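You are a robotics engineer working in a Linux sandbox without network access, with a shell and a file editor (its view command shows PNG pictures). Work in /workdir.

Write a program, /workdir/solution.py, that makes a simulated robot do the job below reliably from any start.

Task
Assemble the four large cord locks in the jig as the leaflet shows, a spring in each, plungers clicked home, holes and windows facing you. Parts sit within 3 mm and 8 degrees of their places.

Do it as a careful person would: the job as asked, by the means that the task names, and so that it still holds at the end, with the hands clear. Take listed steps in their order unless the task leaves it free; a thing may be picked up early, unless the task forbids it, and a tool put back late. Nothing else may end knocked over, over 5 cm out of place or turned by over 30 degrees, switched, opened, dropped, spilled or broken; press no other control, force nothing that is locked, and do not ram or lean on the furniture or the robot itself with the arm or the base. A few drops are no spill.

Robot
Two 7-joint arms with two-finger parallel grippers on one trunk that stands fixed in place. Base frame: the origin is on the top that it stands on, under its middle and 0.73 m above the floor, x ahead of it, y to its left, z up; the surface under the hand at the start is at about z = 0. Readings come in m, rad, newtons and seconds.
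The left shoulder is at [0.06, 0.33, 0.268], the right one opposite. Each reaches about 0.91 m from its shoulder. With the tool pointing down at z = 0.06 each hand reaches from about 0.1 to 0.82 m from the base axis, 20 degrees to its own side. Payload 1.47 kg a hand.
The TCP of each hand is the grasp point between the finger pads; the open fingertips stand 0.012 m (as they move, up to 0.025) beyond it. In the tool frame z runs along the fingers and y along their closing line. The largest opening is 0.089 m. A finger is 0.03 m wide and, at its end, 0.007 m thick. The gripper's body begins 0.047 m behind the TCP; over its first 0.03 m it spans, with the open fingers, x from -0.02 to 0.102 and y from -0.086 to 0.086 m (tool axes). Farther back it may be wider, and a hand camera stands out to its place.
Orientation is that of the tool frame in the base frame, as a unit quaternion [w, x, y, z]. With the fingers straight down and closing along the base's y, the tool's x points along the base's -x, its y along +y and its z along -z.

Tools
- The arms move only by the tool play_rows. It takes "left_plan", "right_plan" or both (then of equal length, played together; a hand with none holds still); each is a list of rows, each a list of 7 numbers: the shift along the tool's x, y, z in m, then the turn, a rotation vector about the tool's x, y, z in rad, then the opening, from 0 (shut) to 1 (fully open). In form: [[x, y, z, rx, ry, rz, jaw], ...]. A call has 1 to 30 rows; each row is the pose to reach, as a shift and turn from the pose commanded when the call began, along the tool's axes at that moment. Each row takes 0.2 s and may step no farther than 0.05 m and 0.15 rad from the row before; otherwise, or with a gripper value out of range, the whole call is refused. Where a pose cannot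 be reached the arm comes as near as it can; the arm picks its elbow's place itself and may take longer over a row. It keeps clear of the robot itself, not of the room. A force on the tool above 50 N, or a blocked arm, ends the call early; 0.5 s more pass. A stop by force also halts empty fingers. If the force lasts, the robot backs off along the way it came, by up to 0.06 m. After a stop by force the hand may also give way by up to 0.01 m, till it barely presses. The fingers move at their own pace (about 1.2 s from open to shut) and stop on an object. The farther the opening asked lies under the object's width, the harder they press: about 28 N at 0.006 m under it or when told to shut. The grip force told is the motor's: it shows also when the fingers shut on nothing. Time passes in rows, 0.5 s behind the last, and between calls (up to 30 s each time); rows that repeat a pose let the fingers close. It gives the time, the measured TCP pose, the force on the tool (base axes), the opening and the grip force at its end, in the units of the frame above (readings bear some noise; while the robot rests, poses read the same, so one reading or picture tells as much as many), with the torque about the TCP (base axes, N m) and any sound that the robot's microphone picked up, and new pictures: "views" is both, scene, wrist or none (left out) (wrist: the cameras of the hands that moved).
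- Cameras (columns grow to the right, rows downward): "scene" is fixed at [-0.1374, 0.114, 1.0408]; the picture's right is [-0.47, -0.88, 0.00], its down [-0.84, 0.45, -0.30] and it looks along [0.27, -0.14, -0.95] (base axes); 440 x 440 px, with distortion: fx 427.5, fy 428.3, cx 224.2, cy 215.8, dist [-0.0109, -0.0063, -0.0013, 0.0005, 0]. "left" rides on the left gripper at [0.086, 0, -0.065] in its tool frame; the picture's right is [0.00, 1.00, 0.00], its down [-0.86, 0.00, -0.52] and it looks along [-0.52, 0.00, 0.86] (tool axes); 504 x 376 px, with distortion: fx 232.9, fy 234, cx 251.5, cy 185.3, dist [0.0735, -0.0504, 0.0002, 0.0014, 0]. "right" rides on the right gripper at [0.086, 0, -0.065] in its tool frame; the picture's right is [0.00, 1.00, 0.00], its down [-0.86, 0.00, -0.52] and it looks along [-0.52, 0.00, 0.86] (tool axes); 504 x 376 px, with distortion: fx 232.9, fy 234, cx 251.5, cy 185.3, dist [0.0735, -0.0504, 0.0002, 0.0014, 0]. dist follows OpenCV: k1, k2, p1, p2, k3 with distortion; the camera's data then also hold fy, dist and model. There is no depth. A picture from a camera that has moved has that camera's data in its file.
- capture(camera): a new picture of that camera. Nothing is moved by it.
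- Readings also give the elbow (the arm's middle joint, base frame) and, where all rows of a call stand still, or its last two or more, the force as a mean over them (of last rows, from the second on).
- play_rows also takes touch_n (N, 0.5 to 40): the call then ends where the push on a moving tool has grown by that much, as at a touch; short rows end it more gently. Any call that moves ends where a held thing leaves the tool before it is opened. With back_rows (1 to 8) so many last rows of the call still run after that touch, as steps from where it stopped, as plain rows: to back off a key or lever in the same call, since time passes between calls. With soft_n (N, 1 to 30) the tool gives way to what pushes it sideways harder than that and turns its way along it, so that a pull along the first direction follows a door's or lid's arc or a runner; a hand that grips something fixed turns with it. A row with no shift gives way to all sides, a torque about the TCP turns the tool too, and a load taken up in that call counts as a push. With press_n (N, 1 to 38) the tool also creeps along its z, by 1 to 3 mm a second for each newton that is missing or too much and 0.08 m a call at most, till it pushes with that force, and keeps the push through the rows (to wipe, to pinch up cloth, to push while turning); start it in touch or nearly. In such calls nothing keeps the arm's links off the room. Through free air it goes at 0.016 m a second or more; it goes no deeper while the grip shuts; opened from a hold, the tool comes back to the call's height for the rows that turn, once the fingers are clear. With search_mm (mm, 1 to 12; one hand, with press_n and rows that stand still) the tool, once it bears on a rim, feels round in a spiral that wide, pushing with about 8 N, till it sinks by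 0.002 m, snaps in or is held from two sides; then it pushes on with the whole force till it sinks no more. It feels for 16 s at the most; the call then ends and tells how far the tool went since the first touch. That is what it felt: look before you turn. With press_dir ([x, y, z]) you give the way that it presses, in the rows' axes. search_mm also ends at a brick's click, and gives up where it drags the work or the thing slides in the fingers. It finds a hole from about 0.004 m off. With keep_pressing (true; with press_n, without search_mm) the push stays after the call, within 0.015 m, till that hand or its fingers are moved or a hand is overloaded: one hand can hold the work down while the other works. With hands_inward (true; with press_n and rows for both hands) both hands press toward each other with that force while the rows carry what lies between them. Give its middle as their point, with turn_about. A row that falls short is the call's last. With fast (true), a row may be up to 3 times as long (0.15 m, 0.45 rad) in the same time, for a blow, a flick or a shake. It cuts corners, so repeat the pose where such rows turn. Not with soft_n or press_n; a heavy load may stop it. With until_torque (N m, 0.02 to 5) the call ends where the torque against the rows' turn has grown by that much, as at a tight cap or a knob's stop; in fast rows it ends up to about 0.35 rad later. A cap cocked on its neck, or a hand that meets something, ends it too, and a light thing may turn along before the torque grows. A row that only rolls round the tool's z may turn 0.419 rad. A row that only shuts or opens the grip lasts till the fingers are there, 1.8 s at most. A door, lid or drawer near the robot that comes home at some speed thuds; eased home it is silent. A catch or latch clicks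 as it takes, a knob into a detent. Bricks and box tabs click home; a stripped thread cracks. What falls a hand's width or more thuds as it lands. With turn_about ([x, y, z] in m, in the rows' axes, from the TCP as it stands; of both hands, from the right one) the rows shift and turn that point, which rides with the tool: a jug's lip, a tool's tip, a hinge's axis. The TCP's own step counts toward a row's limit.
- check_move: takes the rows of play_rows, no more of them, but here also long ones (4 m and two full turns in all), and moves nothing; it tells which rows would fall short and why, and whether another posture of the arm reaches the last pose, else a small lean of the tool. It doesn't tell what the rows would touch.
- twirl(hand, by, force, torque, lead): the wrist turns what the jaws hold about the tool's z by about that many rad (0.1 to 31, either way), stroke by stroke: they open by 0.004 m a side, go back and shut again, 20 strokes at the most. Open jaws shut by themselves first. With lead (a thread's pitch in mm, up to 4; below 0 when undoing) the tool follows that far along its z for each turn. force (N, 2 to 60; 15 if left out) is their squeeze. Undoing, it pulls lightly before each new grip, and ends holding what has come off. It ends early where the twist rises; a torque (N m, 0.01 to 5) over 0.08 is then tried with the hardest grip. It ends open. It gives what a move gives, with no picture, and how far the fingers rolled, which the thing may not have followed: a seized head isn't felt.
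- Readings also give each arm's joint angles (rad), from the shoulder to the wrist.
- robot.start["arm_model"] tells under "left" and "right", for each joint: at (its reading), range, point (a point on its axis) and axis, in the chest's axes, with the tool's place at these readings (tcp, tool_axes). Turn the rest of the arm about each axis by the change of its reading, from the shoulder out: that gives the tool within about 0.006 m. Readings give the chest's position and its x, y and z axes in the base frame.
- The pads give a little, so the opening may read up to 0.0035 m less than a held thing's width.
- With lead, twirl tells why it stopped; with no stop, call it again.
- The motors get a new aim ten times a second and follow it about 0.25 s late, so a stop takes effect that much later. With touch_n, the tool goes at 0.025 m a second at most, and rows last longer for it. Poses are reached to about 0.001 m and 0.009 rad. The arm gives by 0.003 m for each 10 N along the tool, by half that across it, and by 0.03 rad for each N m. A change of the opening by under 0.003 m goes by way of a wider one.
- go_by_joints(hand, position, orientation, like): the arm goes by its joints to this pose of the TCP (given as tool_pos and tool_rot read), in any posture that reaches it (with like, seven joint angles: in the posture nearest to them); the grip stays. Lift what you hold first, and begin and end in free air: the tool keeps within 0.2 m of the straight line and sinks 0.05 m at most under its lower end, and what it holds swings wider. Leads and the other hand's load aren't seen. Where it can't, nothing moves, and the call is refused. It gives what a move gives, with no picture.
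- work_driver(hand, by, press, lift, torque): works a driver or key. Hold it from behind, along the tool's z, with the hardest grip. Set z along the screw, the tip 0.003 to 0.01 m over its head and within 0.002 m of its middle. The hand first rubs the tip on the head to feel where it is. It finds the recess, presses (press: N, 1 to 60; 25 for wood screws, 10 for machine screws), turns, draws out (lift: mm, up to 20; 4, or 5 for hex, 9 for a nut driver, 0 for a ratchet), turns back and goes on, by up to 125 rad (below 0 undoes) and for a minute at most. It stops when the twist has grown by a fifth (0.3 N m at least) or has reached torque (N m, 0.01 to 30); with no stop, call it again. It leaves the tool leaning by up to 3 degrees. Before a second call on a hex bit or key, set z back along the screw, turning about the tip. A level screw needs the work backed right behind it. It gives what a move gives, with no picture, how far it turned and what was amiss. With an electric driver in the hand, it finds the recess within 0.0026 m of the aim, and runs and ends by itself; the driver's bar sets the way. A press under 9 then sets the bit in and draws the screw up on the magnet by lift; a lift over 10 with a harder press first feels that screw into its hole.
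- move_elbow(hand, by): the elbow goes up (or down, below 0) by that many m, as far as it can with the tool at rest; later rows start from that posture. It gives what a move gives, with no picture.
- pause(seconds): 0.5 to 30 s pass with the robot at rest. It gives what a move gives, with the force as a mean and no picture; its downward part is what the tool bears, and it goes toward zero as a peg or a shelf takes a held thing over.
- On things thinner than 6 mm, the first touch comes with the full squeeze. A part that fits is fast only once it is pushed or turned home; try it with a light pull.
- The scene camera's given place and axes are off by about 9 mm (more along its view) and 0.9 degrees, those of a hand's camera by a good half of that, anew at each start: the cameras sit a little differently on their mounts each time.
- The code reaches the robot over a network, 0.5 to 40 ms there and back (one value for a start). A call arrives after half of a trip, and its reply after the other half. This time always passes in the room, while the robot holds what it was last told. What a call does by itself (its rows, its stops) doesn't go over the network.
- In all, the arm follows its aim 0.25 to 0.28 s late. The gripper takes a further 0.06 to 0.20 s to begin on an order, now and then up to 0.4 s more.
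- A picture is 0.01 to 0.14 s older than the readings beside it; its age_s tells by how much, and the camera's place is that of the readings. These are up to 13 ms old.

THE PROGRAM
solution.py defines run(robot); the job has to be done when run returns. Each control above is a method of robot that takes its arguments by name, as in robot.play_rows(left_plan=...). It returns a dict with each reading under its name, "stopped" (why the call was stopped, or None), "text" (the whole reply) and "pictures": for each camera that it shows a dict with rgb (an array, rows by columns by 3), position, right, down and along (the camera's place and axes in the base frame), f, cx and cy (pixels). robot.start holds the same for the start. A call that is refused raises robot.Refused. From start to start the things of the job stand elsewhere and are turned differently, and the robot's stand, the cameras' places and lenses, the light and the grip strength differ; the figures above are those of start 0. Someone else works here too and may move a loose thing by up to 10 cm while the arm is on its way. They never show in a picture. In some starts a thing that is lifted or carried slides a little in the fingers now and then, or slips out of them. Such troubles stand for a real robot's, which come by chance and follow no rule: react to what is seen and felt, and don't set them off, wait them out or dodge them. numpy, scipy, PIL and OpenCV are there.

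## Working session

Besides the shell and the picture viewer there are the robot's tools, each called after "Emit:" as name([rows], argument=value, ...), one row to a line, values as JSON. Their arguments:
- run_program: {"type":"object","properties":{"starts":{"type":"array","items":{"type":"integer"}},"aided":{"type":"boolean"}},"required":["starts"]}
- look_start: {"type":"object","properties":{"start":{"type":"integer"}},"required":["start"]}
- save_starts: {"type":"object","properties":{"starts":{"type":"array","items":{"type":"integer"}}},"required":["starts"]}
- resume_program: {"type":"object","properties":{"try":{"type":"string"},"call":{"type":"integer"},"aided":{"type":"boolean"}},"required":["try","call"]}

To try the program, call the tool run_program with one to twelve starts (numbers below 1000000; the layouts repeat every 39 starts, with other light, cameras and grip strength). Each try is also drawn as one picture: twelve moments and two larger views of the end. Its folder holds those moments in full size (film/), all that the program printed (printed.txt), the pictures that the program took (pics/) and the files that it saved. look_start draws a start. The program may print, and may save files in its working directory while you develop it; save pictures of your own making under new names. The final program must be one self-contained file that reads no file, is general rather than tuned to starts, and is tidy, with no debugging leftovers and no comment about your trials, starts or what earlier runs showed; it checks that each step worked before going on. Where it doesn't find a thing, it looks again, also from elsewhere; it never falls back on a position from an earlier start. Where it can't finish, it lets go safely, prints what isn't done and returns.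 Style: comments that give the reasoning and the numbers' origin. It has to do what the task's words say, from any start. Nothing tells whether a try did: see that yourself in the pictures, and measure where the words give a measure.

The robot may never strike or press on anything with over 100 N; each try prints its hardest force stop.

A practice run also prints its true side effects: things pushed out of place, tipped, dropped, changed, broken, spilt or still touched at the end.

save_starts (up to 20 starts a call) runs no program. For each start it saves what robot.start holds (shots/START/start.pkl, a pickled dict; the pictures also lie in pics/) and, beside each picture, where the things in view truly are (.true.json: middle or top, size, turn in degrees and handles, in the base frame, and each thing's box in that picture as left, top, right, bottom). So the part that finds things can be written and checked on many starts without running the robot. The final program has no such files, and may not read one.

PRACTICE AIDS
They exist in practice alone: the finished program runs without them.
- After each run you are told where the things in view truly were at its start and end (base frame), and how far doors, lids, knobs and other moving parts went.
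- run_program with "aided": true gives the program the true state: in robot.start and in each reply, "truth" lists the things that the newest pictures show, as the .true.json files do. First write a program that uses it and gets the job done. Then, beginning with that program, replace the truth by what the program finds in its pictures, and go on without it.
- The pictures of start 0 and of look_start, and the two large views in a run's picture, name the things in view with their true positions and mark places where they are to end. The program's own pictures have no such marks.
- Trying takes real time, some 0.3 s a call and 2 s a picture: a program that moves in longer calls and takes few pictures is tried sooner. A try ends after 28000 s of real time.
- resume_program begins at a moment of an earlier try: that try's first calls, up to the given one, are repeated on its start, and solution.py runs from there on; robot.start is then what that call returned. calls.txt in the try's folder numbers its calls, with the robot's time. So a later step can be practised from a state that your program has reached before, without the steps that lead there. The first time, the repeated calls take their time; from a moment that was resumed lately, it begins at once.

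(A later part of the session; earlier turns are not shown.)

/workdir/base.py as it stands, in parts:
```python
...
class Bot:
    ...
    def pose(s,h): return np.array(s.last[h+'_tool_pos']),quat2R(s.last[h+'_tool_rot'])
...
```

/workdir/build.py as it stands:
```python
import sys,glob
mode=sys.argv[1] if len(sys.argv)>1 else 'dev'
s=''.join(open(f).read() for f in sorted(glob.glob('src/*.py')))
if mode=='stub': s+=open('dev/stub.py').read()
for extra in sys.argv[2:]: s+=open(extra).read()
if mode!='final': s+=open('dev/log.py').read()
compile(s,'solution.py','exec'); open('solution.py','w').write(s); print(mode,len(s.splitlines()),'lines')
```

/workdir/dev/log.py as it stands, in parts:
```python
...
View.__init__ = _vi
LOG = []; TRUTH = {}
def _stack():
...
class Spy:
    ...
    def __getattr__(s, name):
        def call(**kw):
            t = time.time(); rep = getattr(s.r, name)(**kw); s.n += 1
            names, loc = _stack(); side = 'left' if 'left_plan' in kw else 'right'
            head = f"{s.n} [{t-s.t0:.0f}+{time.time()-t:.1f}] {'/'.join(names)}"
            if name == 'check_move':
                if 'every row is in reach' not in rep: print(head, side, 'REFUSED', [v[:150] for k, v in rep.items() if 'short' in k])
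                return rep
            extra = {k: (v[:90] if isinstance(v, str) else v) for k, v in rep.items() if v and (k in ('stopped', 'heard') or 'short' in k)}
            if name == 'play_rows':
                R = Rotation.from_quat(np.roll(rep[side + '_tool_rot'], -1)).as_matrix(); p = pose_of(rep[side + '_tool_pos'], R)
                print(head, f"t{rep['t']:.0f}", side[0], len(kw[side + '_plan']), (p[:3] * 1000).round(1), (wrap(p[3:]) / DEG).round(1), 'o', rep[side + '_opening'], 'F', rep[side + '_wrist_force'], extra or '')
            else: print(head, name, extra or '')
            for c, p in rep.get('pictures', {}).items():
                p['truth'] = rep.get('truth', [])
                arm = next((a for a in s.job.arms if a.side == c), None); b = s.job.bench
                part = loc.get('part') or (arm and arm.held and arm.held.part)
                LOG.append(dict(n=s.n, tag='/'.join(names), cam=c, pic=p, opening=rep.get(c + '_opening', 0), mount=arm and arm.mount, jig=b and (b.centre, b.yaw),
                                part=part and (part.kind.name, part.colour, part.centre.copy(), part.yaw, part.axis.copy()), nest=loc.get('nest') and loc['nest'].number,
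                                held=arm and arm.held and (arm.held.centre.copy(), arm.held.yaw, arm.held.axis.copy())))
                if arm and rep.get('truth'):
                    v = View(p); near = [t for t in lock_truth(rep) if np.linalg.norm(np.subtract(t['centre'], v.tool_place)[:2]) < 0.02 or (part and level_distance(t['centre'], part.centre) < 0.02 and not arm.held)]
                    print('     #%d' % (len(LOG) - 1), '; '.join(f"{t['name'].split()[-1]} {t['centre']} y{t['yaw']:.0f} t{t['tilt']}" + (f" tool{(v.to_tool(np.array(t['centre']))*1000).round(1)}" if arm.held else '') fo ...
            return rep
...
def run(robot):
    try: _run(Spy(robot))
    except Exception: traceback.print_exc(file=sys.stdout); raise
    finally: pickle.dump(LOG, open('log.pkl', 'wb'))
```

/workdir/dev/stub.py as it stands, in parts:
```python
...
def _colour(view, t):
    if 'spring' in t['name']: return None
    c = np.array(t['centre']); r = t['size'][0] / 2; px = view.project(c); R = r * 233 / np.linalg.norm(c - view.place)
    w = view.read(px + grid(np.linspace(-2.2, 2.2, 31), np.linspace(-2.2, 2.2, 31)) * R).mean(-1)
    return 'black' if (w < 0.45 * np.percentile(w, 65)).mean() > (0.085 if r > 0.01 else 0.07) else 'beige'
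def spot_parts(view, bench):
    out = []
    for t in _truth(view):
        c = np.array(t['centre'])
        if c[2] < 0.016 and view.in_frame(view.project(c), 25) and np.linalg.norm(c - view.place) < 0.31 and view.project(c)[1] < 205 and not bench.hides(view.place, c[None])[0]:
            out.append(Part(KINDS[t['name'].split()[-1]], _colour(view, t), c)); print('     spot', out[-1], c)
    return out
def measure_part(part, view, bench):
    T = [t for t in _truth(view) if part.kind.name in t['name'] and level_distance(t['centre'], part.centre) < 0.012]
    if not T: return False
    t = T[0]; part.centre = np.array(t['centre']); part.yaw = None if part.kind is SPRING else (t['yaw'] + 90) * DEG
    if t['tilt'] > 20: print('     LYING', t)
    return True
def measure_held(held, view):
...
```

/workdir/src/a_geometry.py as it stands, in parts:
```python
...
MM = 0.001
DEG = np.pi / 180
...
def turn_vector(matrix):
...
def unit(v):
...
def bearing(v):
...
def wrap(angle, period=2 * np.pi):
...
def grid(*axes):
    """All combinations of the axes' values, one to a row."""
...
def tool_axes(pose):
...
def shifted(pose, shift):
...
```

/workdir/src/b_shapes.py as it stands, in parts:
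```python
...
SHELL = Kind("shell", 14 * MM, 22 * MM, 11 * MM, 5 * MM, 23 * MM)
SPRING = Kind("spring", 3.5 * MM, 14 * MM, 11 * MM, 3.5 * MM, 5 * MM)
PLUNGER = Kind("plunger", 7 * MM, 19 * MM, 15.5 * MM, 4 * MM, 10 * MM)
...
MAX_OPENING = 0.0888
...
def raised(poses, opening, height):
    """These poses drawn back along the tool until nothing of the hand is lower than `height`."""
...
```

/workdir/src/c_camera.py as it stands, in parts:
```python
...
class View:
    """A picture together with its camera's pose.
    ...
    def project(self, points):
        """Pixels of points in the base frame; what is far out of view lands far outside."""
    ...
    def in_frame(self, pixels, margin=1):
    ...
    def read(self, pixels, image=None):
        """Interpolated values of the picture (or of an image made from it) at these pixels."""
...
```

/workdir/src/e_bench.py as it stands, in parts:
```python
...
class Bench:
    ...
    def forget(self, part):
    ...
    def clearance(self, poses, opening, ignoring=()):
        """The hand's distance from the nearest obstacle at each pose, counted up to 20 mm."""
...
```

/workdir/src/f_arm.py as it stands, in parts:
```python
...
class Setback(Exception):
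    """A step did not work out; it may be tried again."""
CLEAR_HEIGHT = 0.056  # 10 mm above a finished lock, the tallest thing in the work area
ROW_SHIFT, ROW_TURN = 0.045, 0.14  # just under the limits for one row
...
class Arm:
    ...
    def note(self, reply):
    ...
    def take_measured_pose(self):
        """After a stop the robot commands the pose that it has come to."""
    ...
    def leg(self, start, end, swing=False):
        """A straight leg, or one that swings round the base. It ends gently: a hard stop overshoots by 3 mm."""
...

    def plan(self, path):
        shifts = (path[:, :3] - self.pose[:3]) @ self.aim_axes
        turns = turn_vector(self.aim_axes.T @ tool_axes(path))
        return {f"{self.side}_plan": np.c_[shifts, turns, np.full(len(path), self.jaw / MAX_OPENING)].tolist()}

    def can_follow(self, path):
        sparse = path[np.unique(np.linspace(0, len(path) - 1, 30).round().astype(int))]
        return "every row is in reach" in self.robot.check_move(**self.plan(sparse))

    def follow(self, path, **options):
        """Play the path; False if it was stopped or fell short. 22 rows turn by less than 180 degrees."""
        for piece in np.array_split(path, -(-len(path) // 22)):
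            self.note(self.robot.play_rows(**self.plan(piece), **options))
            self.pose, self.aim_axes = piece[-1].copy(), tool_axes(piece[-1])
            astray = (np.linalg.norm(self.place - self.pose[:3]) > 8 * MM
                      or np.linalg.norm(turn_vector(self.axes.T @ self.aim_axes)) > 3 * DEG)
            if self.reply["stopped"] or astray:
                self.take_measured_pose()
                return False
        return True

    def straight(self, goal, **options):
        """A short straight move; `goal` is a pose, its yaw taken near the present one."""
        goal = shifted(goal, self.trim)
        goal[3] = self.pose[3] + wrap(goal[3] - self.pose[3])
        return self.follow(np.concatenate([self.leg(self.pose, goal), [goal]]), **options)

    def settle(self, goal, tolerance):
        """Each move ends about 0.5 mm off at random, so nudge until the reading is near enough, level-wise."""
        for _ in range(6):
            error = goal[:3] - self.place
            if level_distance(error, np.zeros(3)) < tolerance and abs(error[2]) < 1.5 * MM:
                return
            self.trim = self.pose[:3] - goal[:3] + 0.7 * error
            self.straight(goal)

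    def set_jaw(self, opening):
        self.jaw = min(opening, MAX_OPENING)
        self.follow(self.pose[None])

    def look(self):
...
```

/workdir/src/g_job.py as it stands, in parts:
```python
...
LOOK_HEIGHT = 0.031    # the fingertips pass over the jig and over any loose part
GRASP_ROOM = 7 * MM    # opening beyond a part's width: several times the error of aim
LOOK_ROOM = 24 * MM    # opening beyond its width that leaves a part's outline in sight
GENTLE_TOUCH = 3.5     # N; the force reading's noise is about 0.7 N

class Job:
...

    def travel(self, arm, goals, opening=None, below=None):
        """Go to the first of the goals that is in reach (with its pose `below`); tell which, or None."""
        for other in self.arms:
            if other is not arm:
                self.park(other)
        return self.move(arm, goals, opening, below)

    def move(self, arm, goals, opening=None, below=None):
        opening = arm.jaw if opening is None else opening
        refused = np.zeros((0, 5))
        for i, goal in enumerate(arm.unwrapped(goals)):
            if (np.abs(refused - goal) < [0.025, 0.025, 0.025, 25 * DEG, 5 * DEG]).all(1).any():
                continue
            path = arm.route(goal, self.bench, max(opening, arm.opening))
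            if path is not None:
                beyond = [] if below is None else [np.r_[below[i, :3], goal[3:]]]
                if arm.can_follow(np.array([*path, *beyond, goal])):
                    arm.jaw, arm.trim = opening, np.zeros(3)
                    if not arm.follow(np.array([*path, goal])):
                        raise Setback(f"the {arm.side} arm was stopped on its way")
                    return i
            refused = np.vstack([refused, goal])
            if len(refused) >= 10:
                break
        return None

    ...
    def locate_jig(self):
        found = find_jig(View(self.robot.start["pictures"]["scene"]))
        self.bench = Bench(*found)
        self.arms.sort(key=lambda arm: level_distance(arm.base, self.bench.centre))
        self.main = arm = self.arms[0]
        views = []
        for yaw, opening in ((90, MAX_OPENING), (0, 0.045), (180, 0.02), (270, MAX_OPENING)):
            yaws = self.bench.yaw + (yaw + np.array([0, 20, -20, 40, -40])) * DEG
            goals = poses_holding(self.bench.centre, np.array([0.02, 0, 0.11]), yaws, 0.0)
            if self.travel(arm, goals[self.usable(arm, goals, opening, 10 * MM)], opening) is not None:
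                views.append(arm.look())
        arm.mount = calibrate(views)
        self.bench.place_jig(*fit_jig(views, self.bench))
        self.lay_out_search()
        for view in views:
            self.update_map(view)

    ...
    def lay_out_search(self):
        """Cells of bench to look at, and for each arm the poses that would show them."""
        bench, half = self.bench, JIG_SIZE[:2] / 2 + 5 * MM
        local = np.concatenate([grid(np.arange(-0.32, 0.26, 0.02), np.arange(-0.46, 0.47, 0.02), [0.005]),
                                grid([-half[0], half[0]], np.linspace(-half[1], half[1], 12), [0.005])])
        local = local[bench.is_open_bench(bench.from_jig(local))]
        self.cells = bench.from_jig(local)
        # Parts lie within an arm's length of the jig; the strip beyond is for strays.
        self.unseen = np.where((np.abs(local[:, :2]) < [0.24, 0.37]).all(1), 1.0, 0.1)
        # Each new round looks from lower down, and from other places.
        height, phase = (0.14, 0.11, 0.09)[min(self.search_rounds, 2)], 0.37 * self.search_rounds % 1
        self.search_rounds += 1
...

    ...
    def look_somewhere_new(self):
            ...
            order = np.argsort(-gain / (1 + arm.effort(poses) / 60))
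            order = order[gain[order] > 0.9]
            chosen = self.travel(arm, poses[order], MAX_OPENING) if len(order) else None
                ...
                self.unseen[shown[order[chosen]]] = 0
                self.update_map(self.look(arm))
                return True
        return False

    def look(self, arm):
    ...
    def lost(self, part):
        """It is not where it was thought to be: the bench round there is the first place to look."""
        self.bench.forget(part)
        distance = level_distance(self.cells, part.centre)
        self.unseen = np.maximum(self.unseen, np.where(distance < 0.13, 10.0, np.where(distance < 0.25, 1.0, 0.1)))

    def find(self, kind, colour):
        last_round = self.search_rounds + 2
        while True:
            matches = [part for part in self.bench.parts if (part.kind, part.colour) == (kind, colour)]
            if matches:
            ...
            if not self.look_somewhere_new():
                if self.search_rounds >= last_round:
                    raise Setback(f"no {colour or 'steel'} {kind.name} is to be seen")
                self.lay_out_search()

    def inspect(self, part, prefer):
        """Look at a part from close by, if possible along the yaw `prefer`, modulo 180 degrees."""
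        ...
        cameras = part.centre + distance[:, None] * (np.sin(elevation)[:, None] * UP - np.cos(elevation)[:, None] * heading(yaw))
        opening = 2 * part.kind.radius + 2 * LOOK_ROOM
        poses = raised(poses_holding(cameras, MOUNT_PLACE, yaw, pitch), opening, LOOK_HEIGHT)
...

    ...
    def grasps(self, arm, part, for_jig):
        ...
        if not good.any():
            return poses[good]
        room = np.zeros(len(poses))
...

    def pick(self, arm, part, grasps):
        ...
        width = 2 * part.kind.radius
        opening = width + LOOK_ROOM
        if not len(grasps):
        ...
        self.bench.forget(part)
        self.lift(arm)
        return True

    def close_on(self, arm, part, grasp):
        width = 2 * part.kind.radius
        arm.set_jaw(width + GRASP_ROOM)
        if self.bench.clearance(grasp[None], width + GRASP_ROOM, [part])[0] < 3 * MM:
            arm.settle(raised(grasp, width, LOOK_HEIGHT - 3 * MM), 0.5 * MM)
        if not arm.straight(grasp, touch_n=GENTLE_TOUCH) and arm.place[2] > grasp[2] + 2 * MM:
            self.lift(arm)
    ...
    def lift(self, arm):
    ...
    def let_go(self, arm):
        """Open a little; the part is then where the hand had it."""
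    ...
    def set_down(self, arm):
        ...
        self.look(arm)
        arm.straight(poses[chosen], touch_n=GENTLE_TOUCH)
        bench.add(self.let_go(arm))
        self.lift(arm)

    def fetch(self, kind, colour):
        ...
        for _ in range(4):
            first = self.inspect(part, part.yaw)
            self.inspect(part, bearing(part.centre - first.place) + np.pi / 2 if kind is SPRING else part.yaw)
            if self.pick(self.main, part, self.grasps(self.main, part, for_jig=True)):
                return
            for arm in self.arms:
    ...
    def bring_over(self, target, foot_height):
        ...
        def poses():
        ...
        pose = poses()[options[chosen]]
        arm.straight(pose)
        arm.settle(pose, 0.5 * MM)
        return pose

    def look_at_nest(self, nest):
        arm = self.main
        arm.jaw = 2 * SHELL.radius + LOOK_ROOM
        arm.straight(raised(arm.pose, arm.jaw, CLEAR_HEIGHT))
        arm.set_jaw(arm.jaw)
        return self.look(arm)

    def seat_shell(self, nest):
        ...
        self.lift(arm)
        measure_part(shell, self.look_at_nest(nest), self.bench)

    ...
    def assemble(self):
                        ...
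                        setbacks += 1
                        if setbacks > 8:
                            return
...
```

```bash
cd /workdir
python - <<'E'
import re
def sub(f,a,b,n=1):
    s=open(f).read(); assert a in s,(f,a); open(f,'w').write(s.replace(a,b) if n==0 else s.replace(a,b,n))
f='src/f_arm.py'
s=open(f).read(); i=s.index('    def plan(self, path):')
s=s[:i]+'''    def plan(self, path):
        shifts = (path[:, :3] - self.pose[:3]) @ self.aim_axes
        turns = turn_vector(self.aim_axes.T @ tool_axes(path))
        for i in range(1, len(turns)):  # past half a turn, keep counting the same way round
            if np.linalg.norm(turns[i] - turns[i - 1]) > np.pi:
                turns[i] -= 2 * np.pi * unit(turns[i])
        return {f"{self.side}_plan": np.c_[shifts, turns, np.full(len(path), self.jaw / MAX_OPENING)].tolist()}

    def can_follow(self, path):
        sparse = path[np.unique(np.linspace(0, len(path) - 1, 30).round().astype(int))]
        return "every row is in reach" in self.robot.check_move(**self.plan(sparse))

    def follow(self, path, look=False, **options):
        """Play the path, with a picture at its end if asked; False if it was stopped or fell short."""
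        pieces = np.array_split(path, -(-len(path) // 30))
        for piece in pieces:
            views = "wrist" if look and piece is pieces[-1] else "none"
            self.note(self.robot.play_rows(**self.plan(piece), views=views, **options))
            self.pose, self.aim_axes = piece[-1].copy(), tool_axes(piece[-1])
            astray = (np.linalg.norm(self.place - self.pose[:3]) > 8 * MM
                      or np.linalg.norm(turn_vector(self.axes.T @ self.aim_axes)) > 3 * DEG)
            if self.reply["stopped"] or astray:
                self.take_measured_pose()
                return False
        return True

    def straight(self, goal, **options):
        """A short straight move. With touch_n the robot goes slowly by itself, so it needs no easing."""
        goal = shifted(goal, self.trim)
        goal[3] = self.pose[3] + wrap(goal[3] - self.pose[3])
        if "touch_n" in options:
            rows = max(np.linalg.norm(goal[:3] - self.pose[:3]) / 0.005, np.linalg.norm(goal[3:] - self.pose[3:]) / ROW_TURN)
            return self.follow(np.linspace(self.pose, goal, int(rows) + 2)[1:], **options)
        return self.follow(np.array([*self.leg(self.pose, goal), goal]), **options)

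    def learn_trim(self):
        """A move ends about 0.5 mm off at random; what goes beyond that stays, and can be aimed off."""
        error = self.pose[:3] - self.trim - self.place
        self.trim = self.trim + error * np.maximum(0.3, 1 - 0.7 * MM / (np.abs(error) + 1e-9))

    def set_jaw(self, opening, look=False):
        self.jaw = min(opening, MAX_OPENING)
        self.follow(self.pose[None], look)

    def view(self):
        """The picture that came with the last move, or else a new one."""
        if self.side not in self.reply["pictures"]:
            self.follow(self.pose[None], look=True)
        return View(self.reply["pictures"][self.side], self.mount, self.opening)
'''
open(f,'w').write(s)
f='src/g_job.py'
sub(f,'''def travel(self, arm, goals, opening=None, below=None):
        """Go to the first of the goals that is in reach (with its pose `below`); tell which, or None."""''','''def travel(self, arm, goals, opening=None, below=None):
        """Go to the first of the goals that is in reach (with its pose `below`) and look; tell which, or None."""''')
sub(f,"return self.move(arm, goals, opening, below)","return self.move(arm, goals, opening, below, look=True)")
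sub(f,"def move(self, arm, goals, opening=None, below=None):","def move(self, arm, goals, opening=None, below=None, look=False):")
sub(f,"arm.follow(np.array([*path, goal])):","arm.follow(np.array([*path, goal]), look):")
sub(f,"""                        raise Setback(f"the {arm.side} arm was stopped on its way")
""","""                        raise Setback(f"the {arm.side} arm was stopped on its way")
                    arm.learn_trim()
""")
sub(f,"arm.look()","arm.view()",0)
sub(f,"GRASP_ROOM = 7 * MM ","GRASP_ROOM = 8 * MM ")
sub(f,"LOOK_ROOM = 24 * MM    # opening beyond its width that leaves a part's outline in sight\n","")
sub(f,"opening = 2 * part.kind.radius + 2 * LOOK_ROOM","opening = 2 * part.kind.radius + 0.03")
sub(f,"opening = width + LOOK_ROOM","opening = width + GRASP_ROOM")
sub(f,"""        self.bench.forget(part)
        self.lift(arm)
        return True""","""        self.bench.forget(part)
        return True""")
sub(f,"""        arm.set_jaw(width + GRASP_ROOM)
        if self.bench.clearance(grasp[None], width + GRASP_ROOM, [part])[0] < 3 * MM:
            arm.settle(raised(grasp, width, LOOK_HEIGHT - 3 * MM), 0.5 * MM)
""","")
sub(f,"""        self.look(arm)
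        arm.straight(poses[chosen]""","""        arm.straight(poses[chosen]""")
sub(f,"""        arm.straight(pose)
        arm.settle(pose, 0.5 * MM)
        return pose""","""        return pose""")
sub(f,"""        arm.jaw = 2 * SHELL.radius + LOOK_ROOM
        arm.straight(raised(arm.pose, arm.jaw, CLEAR_HEIGHT))
        arm.set_jaw(arm.jaw)
""","""        arm.straight(raised(arm.pose, arm.jaw, CLEAR_HEIGHT), look=True)
""")
sub(f,"""        self.lift(arm)
        measure_part(shell""","""        measure_part(shell""")
sub(f,"""        self.lift(arm)
        measure_part(plunger""","""        arm.jaw = 2 * SHELL.radius + GRASP_ROOM
        measure_part(plunger""")
sub(f,"""self.let_go(arm)
        self.lift(arm)
        yaws""","""self.let_go(arm)
        yaws""")
sub(f,"""            first = self.inspect(part, part.yaw)
            self.inspect(part, bearing(part.centre - first.place) + np.pi / 2 if kind is SPRING else part.yaw)
""","""            self.inspect(part, part.yaw)
            if kind is PLUNGER:
                self.inspect(part, part.yaw)
""")
sub(f,"""        self.unseen = np.where((np.abs(local[:, :2]) < [0.24, 0.37]).all(1), 1.0, 0.1)""","""        self.unseen = np.where((np.abs(local[:, :2]) < [0.24, 0.37]).all(1), 1.0, 0.1 * self.search_rounds)""")
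sub(f,"order = order[gain[order] > 0.9]","order = order[gain[order] > 1.9]")
sub(f,"""        last_round = self.search_rounds + 2
""","")
sub(f,"""                if self.search_rounds >= last_round:
                    raise Setback""","""                if self.search_rounds >= 2:
                    raise Setback""")
sub(f,"np.where(distance < 0.25, 1.0, 0.1)","np.where(distance < 0.25, 1.0, 0.0)")
sub(f,"""                        if setbacks > 8:""","""                        if setbacks > 5:""")
f='dev/stub.py'
s=open(f).read(); i=s.index("    w = view.read(px + grid"); j=s.index("def spot_parts")
s=s[:i]+'''    g = grid(np.linspace(-1, 1, 21), np.linspace(-1, 1, 21)); w = view.read(px + g[np.hypot(*g.T) < 0.75] * R)
    return 'beige' if np.percentile(w[:, 1], 60) > 0.55 * np.median(view.rgb[:200, :, 1]) and np.median(w[:, 0] / (w[:, 2] + 5)) > 1.15 else 'black'
'''+s[j:]
s=s.replace("t = T[0]; part.centre","t = T[0]\n    if part.colour != _colour(view, t): print('     COLOUR', part.colour, '->', _colour(view, t))\n    part.centre")
open(f,'w').write(s)
f='dev/log.py'
sub(f,"            t = time.time(); rep","            if time.time() - s.t0 > LIMIT: raise SystemExit\n            t = time.time(); rep")
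sub(f,"LOG = []; TRUTH = {}","LOG = []; LIMIT = globals().get('LIMIT', 1100)")
sub(f,"    except Exception: traceback","    except SystemExit: print('WATCHDOG')\n    except Exception: traceback")
E
cat > ld.py <<'E'
import glob,pickle,sys
exec(''.join(open(f).read() for f in sorted(glob.glob('/workdir/src/*.py'))))
from mont import mont
np.set_printoptions(suppress=True,precision=4,linewidth=200)
def load(n): return pickle.load(open(glob.glob(f'/workdir/runs/{int(n):03d}_*/log.pkl')[0],'rb'))
def locks(pic): return [t for t in pic['truth'] if 'lock ' in t['name'] and 'leaflet' not in t['name']]
E
python - <<'E'
exec(open('ld.py').read()); exec(open('dev/stub.py').read())
import collections
L=load(9); D=collections.defaultdict(list)
for e in L[:120]:
    v=View(e['pic'])
    for t in locks(e['pic']):
        c=np.array(t['centre'])
        if 'spring' not in t['name'] and v.in_frame(v.project(c),25) and v.project(c)[1]<205 and np.linalg.norm(c-v.place)<.31: D[tuple(c.tolist())].append(_colour(v,t)[:2])
for k,v in D.items(): print(k,collections.Counter(v))
E
python build.py stub
```

```text
(0.215, 0.179, 0.011) Counter({'be': 3})
(0.222, 0.06, 0.01) Counter({'bl': 11})
(0.104, 0.074, 0.011) Counter({'bl': 3})
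(0.123, 0.195, 0.011) Counter({'bl': 13})
(0.265, 0.146, 0.026) Counter({'be': 7, 'bl': 3})
(0.387, 0.218, 0.011) Counter({'be': 3})
(0.265, 0.095, 0.026) Counter({'be': 4, 'bl': 3})
(0.351, -0.046, 0.01) Counter({'bl': 12})
(0.467, -0.182, 0.01) Counter({'be': 6})
(0.128, -0.235, 0.01) Counter({'be': 9, 'bl': 1})
(0.265, 0.046, 0.026) Counter({'bl': 4})
stub 1006 lines
```

```bash
cd /workdir && sed -i "s/print('     COLOUR', part.colour, '->', _colour(view, t))/print('     COLOUR', part.colour, '->', _colour(view, t))\n    if part.colour != _colour(view, t) and t['centre'][2] < 0.016 and part.yaw is None: return False/" dev/stub.py && echo "LIMIT=800" > dev/opt.py && python build.py stub dev/opt.py
```

```text
stub 1008 lines
```

Emit:
run_program(starts=[54,61,47], aided=true)

```text
start 54: the program crashed; ended at 0 s after 0 calls; force stops 0; side effects: none; picture: runs/010_start54/film.png
truly, at the start (base frame, m): large lock shell middle [0.18, 0.403, 0.011], turned 119.0 degrees; large lock shell middle [0.206, 0.315, 0.011], turned -121.0 degrees; lock spring middle [0.207, 0.455, 0.007], turned 124.0 degrees; large lock shell middle [0.088, 0.413, 0.011], turned 140.0 degrees; lock spring middle [0.227, 0.405, 0.007], turned 144.0 degrees; large lock shell middle [0.365, 0.576, 0.011], turned -40.0 degrees; large lock plunger middle [0.317, 0.327, 0.01], turned 112.0 degrees; large lock plunger middle [0.282, 0.152, 0.01], turned -114.0 degrees; large lock plunger middle [0.356, 0.506, 0.01], turned -73.0 degrees; large lock plunger middle [0.182, 0.256, 0.01], turned 26.0 degrees; cord spool middle [0.555, -0.055, 0.038], turned -52.0 degrees; cord spool middle [0.575, 0.1, 0.038], turned -160.0 degrees; cord spool middle [0.615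, 0.02, 0.038], turned -104.0 degrees; blue buckle body middle [0.376, -0.093, 0.006], turned -84.0 degrees; yellow buckle body middle [0.294, -0.02, 0.006], turned -104.0 degrees; black buckle body middle [0.294, -0.092, 0.007], turned -82.0 degrees
truly, at the end (base frame, m): large lock shell middle [0.18, 0.403, 0.011], turned 119.0 degrees; large lock shell middle [0.206, 0.315, 0.011], turned -121.0 degrees; lock spring middle [0.207, 0.455, 0.007], turned 124.0 degrees; large lock shell middle [0.088, 0.413, 0.011], turned 140.0 degrees; lock spring middle [0.227, 0.405, 0.007], turned 144.0 degrees; large lock shell middle [0.365, 0.576, 0.011], turned -40.0 degrees; large lock plunger middle [0.317, 0.327, 0.01], turned 112.0 degrees; large lock plunger middle [0.282, 0.152, 0.01], turned -114.0 degrees; large lock plunger middle [0.356, 0.506, 0.01], turned -73.0 degrees; large lock plunger middle [0.182, 0.256, 0.01], turned 26.0 degrees; cord spool middle [0.555, -0.055, 0.038], turned -52.0 degrees; cord spool middle [0.575, 0.1, 0.038], turned -160.0 degrees; cord spool middle [0.615, 0.02, 0.038], turned -104.0 degrees; blue buckle body middle [0.376, -0.093, 0.006], turned -84.0 degrees; yellow buckle body middle [0.294, -0.02, 0.006], turned -104.0 degrees; black buckle body middle [0.294, -0.092, 0.007], turned -82.0 degrees
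Traceback (most recent call last):
  File "solution.py", line 1005, in run
    try: _run(Spy(robot))
         ~~~~^^^^^^^^^^^^
  File "solution.py", line 904, in run
    Job(robot).assemble()
    ~~~~~~~~~~~~~~~~~~~^^
  File "solution.py", line 885, in assemble
    self.locate_jig()
    ~~~~~~~~~~~~~~~^^
  File "solution.py", line 601, in locate_jig
    found = find_jig(View(self.robot.start["pictures"]["scene"]))
  File "solution.py", line 915, in find_jig
    raise Setback('no block')
<run_path>.Setback: no block
Traceback (most recent call last):
  File "solution.py", line 1005, in run
    try: _run(Spy(robot))
         ~~~~^^^^^^^^^^^^
  File "solution.py", line 904, in run
    Job(robot).assemble()
    ~~~~~~~~~~~~~~~~~~~^^
  File "solution.py", line 885, in assemble
    self.locate_jig()
    ~~~~~~~~~~~~~~~^^
  File "solution.py", line 601, in locate_jig
    found = find_jig(View(self.robot.start["pictures"]["scene"]))
  File "solution.py", line 915, in find_jig
    raise Setback('no block')
<run_path>.Setback: no block

start 61: the program ran to its end; ended at 193 s after 101 calls; force stops 0; side effects: pressed on wally+ with the arm or base; picture: runs/010_start61/film.png
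truly, at the start (base frame, m): large lock shell middle [0.677, -0.388, 0.011], turned -119.0 degrees; large lock shell middle [0.542, -0.459, 0.011], turned 84.0 degrees; lock spring middle [0.431, -0.372, 0.007], turned -105.0 degrees; large lock shell middle [0.419, -0.507, 0.011], turned -115.0 degrees; lock spring middle [0.42, -0.655, 0.007], turned -21.0 degrees; large lock shell middle [0.456, -0.323, 0.011], turned 128.0 degrees; lock spring middle [0.537, -0.391, 0.007], turned -90.0 degrees; large lock plunger middle [0.346, -0.262, 0.01], turned -160.0 degrees; large lock plunger middle [0.573, -0.271, 0.01], turned -13.0 degrees; large lock plunger middle [0.456, -0.396, 0.01], turned 131.0 degrees; large lock plunger middle [0.313, -0.295, 0.01], turned -9.0 degrees; spring block middle [0.361, -0.516, 0.006], turned 135.0 degrees; cord lock leaflet middle [0.224, -0.653, 0.133], turned 134.0 degrees; green buckle body middle [0.191, -0.138, 0.006], turned 130.0 degrees; red buckle body middle [0.145, -0.079, 0.006], turned 145.0 degrees; stock carton middle [0.402, -0.875, 0.147], turned 140.0 degrees
truly, at the end (base frame, m): large lock shell middle [0.41, -0.431, 0.026], turned 135.0 degrees; lock spring middle [0.266, -0.394, 0.007], turned 110.0 degrees; large lock shell middle [0.446, -0.467, 0.026], turned -45.0 degrees; lock spring middle [0.481, -0.503, 0.024], turned -116.0 degrees; large lock shell middle [0.481, -0.503, 0.026], turned 135.0 degrees; large lock shell middle [0.375, -0.396, 0.026], turned 135.0 degrees; lock spring middle [0.446, -0.467, 0.024], turned -115.0 degrees; large lock plunger middle [0.346, -0.262, 0.01], turned -160.0 degrees; large lock plunger middle [0.573, -0.271, 0.01], turned -13.0 degrees; large lock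 plunger middle [0.505, -0.452, 0.01], turned 131.0 degrees; large lock plunger middle [0.313, -0.295, 0.01], turned -9.0 degrees; spring block middle [0.361, -0.516, 0.006], turned 135.0 degrees; cord lock leaflet middle [0.224, -0.653, 0.133], turned 134.0 degrees; yellow buckle body middle [0.132, -0.194, 0.006], turned 121.0 degrees; green buckle body middle [0.191, -0.138, 0.006], turned 130.0 degrees; cord spool middle [0.018, -0.477, 0.038], turned 65.0 degrees
.452  0.01 ]
80 [138+1.0] drop_spring/fetch/pick/close_on/straight t156 r 5 [ 429.2 -371.4   32.2] [70.  -0.3] o 0.0156 F [-0.1, -0.4, -0.8] 
81 [139+1.3] drop_spring/fetch/pick/close_on/set_jaw t157 r 1 [ 429.2 -371.5   32.2] [70.  -0.3] o 0.0067 F [0.6, -0.2, 0.2] 
83 [140+5.6] drop_spring/bring_over/travel/move t163 r 23 [ 479.4 -502.8   73.7] [45.  -0.1] o 0.0067 F [0.4, 0.5, -0.5] 
     #31 spring [0.479, -0.503, 0.049] y-130 t0 tool[ 1.1  0.7 24.5]; shell [0.481, -0.503, 0.026] y135 t0 tool[-0.4 -0.7 47.5] held[ 0.1 -0.  24.6]
84 [146+1.0] drop_spring/straight t164 r 3 [ 480.4 -503.1   63. ] [45.  -0.1] o 0.0067 F [0.3, 0.6, 0.7] 
85 [147+0.8] drop_spring/let_go/set_jaw t165 r 1 [ 480.  -502.8   63. ] [45.  -0.1] o 0.0153 F [-0.2, -0.7, -0.7] 
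87 [148+2.7] drop_spring/travel/move t168 r 13 [ 540.2 -441.1   81.3] [45.  -0.1] o 0.0153 F [0.3, 0.7, -0.3] 
     #32  
89 [151+3.4] drop_spring/fetch/inspect/travel/move t172 r 16 [ 554.5 -371.1   60.3] [45.1 37.8] o 0.037 F [-0.3, 1.0, 0.5] 
     #33 spring [0.537, -0.391, 0.007] y-90 t0 
     spot steel spring [ 0.537 -0.391  0.007]
91 [155+4.0] drop_spring/fetch/pick/travel/move t177 r 21 [ 535.6 -391.    55.8] [40.1 -0.3] o 0.0152 F [0.1, -0.1, 0.3] 
     #34 spring [0.537, -0.391, 0.007] y-90 t0 
     spot black plunger [ 0.505 -0.452  0.01 ]
92 [159+1.2] drop_spring/fetch/pick/close_on/straight t178 r 5 [ 536.  -390.8   32.7] [40.1 -0.3] o 0.0152 F [0.7, -0.8, -0.3] 
93 [160+1.0] drop_spring/fetch/pick/close_on/set_jaw t179 r 1 [ 535.8 -390.9   32.8] [40.2 -0.3] o 0.0068 F [0.5, -1.0, 0.4] 
95 [162+5.8] drop_spring/bring_over/travel/move t184 r 22 [ 445.9 -466.8   75.1] [45.   0.1] o 0.0068 F [0.4, 0.5, -0.9] 
     #35 shell [0.447, -0.467, 0.026] y-45 t0 tool[-0.  -0.4 49.1]; spring [0.447, -0.466, 0.049] y-108 t0 tool[-0.8  0.3 26.1] held[ 0.1 -0.  25.3]
96 [168+1.3] drop_spring/straight t185 r 3 [ 445.8 -467.3   62.7] [45.  0.] o 0.0068 F [0.7, 0.2, 0.3] 
97 [169+1.2] drop_spring/let_go/set_jaw t186 r 1 [ 445.8 -467.3   62.7] [45.  0.] o 0.015 F [0.5, 0.2, 0.3] 
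99 [171+2.7] drop_spring/travel/move t190 r 13 [ 505.5 -405.4   81.4] [45.  0.] o 0.015 F [-0.1, -0.2, -0.6] 
     #36  
101 [174+2.9] drop_spring/fetch/inspect/travel/move t193 r 18 [ 341.6 -397.2   82.1] [76.2 24.8] o 0.0372 F [0.6, 0.1, 0.3] {'stopped': 'stopped in row 8 (right hand): the arm was blocked (forearm on something outside); the com'}
     #37 spring [0.266, -0.394, 0.007] y110 t0 
setback: the right arm was stopped on its way

start 47: the program ran to its end; ended at 446 s after 239 calls; force stops 0; side effects: none; picture: runs/010_start47/film.png
truly, at the start (base frame, m): large lock shell middle [0.197, -0.013, 0.011], turned 58.0 degrees; lock spring middle [0.302, 0.116, 0.007], turned -43.0 degrees; large lock shell middle [0.189, 0.174, 0.011], turned -60.0 degrees; lock spring middle [0.387, 0.341, 0.007], turned -152.0 degrees; large lock shell middle [0.349, 0.196, 0.011], turned -18.0 degrees; lock spring middle [0.301, 0.266, 0.007], turned -45.0 degrees; large lock shell middle [0.17, 0.234, 0.011], turned -88.0 degrees; lock spring middle [0.279, -0.163, 0.007], turned -90.0 degrees; large lock plunger middle [0.315, -0.152, 0.01], turned -45.0 degrees; large lock plunger middle [0.096, -0.048, 0.01], turned -132.0 degrees; large lock plunger middle [0.217, 0.123, 0.01], turned -34.0 degrees; large lock plunger middle [0.139, -0.22, 0.01], turned 104.0 degrees; cord lock leaflet middle [0.551, 0.074, 0.133], turned -90.0 degrees; stock carton middle [0.585, 0.353, 0.147], turned -85.0 degrees; stock carton middle [0.585, 0.347, 0.105], turned -89.0 degrees; spring block middle [0.36, 0.07, 0.006], turned -90.0 degrees
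truly, at the end (base frame, m): large lock shell middle [0.266, 0.146, 0.026], turned 89.0 degrees; large lock shell middle [0.264, -0.005, 0.026], turned -92.0 degrees; large lock shell middle [0.265, 0.047, 0.026], turned 90.0 degrees; large lock shell middle [0.267, 0.095, 0.026], turned -90.0 degrees; large lock plunger middle [0.266, 0.146, 0.037], turned -92.0 degrees; large lock plunger middle [0.267, 0.095, 0.037], turned -90.0 degrees; large lock plunger middle [0.265, 0.046, 0.037], turned 90.0 degrees; large lock plunger middle [0.264, -0.005, 0.037], turned 90.0 degrees; black buckle body middle [0.294, -0.392, 0.007], turned -82.0 degrees; buckle leaflet middle [0.554, -0.63, 0.133], turned -90.0 degrees; red buckle body middle [0.203, -0.392, 0.006], turned -80.0 degrees; blue buckle body middle [0.376, -0.393, 0.006], turned -84.0 degrees; yellow buckle body middle [0.294, -0.32, 0.006], turned -104.0 degrees; stock carton middle [0.585, 0.353, 0.147], turned -85.0 degrees; green buckle body middle [0.213, -0.317, 0.006], turned -95.0 degrees; stock carton middle [0.585, 0.347, 0.105], turned -89.0 degrees
-0.8 27.2] held[ 0.9  0.  26.6]
221 [380+3.1] click_plunger/fetch/set_down/straight t415 l 13 [ 211.  -108.4   35.9] [-165.9   15.1] o 0.0144 F [-0.6, 0.4, 3.8] 
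222 [383+0.8] click_plunger/fetch/set_down/let_go/set_jaw t416 l 1 [ 211.1 -108.1   34.5] [-165.9   15.1] o 0.0223 F [-0.8, 0.2, -0.5] 
223 [384+1.0] click_plunger/fetch/set_down/lift/straight t418 l 6 [ 223.6 -105.5   83. ] [-165.9   15. ] o 0.0223 F [0.1, -0.3, -0.6] 
225 [386+2.7] click_plunger/fetch/inspect/travel/move t421 l 14 [ 175.7 -117.    57.9] [-166.1   38. ] o 0.0444 F [-0.1, 0.1, -0.1] 
     #73 plunger [0.206, -0.109, 0.01] y104 t0 
     spot beige plunger [ 0.206 -0.109  0.01 ]
227 [389+1.9] click_plunger/fetch/inspect/travel/move t423 l 7 [ 175.6 -114.4   58.1] [-166.1   38. ] o 0.0444 F [0.2, 0.9, -0.1] 
     #74 plunger [0.206, -0.109, 0.01] y104 t0 
     spot beige plunger [ 0.206 -0.109  0.01 ]
229 [391+3.4] click_plunger/fetch/pick/travel/move t428 l 21 [ 205.8 -107.8   55.3] [-166.     0.2] o 0.0223 F [0.0, 0.3, -0.1] 
     #75 plunger [0.206, -0.109, 0.01] y104 t0 
230 [395+0.8] click_plunger/fetch/pick/close_on/straight t430 l 4 [ 205.9 -106.9   36.5] [-165.9    0.2] o 0.0223 F [-0.7, 0.6, 0.3] 
231 [395+0.8] click_plunger/fetch/pick/close_on/set_jaw t430 l 1 [ 205.9 -106.9   36.6] [-165.9    0.2] o 0.0143 F [0.3, -0.3, -0.3] 
233 [396+5.4] click_plunger/bring_over/travel/move t435 l 22 [264.1  -5.   76.5] [-179.8   -0. ] o 0.0143 F [0.0, -0.1, -0.1] 
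     #76 shell [0.264, -0.006, 0.026] y-92 t0 tool[-0.  -0.  50.8]; spring [0.265, -0.005, 0.024] y13 t0 tool[ 1.  -1.  52.8]; plunger [0.264, -0.005, 0.05] y90 t0 tool[-0.  -1.1 26.8] held[ 0.2  0.  26.9]
     yaw in hand 0.0 -> -0.1
234 [402+1.0] click_plunger/straight t436 l 2 [264.   -5.4  68.2] [-179.8   -0.1] o 0.0143 F [1.3, 0.5, 0.6] 
235 [403+1.3] click_plunger/straight t438 l 2 [264.5  -5.6  63.7] [-179.8   -0. ] o 0.0143 F [-0.1, 0.2, 1.2] {'stopped': 'stopped in row 2 (left hand): the force on the tool changed by as much as was asked; the c', 'heard': 'snap'}
236 [404+0.9] click_plunger/let_go/set_jaw t439 l 1 [263.7  -5.3  63.7] [-179.8   -0.1] o 0.0222 F [-0.2, 0.0, -0.8] 
237 [405+1.9] click_plunger/look_at_nest/straight t440 l 6 [263.4  -5.   80.1] [-179.8   -0.1] o 0.0358 F [-0.2, -0.3, 0.1] 
     #77 shell [0.264, -0.005, 0.026] y-92 t0; spring [0.264, -0.005, 0.024] y13 t0; plunger [0.264, -0.005, 0.037] y90 t0 
239 [407+2.8] park/move t446 l 23 [286.5 558.3 329.9] [90.  -0.2] o 0.0358 F [0.0, -0.9, -0.1]
```

```bash
cd /workdir && ls runs
```

```text
002_start1
004_start0
005_start0
006_start0
007_start0
008_start0
009_start0
010_start47
010_start54
010_start61
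```

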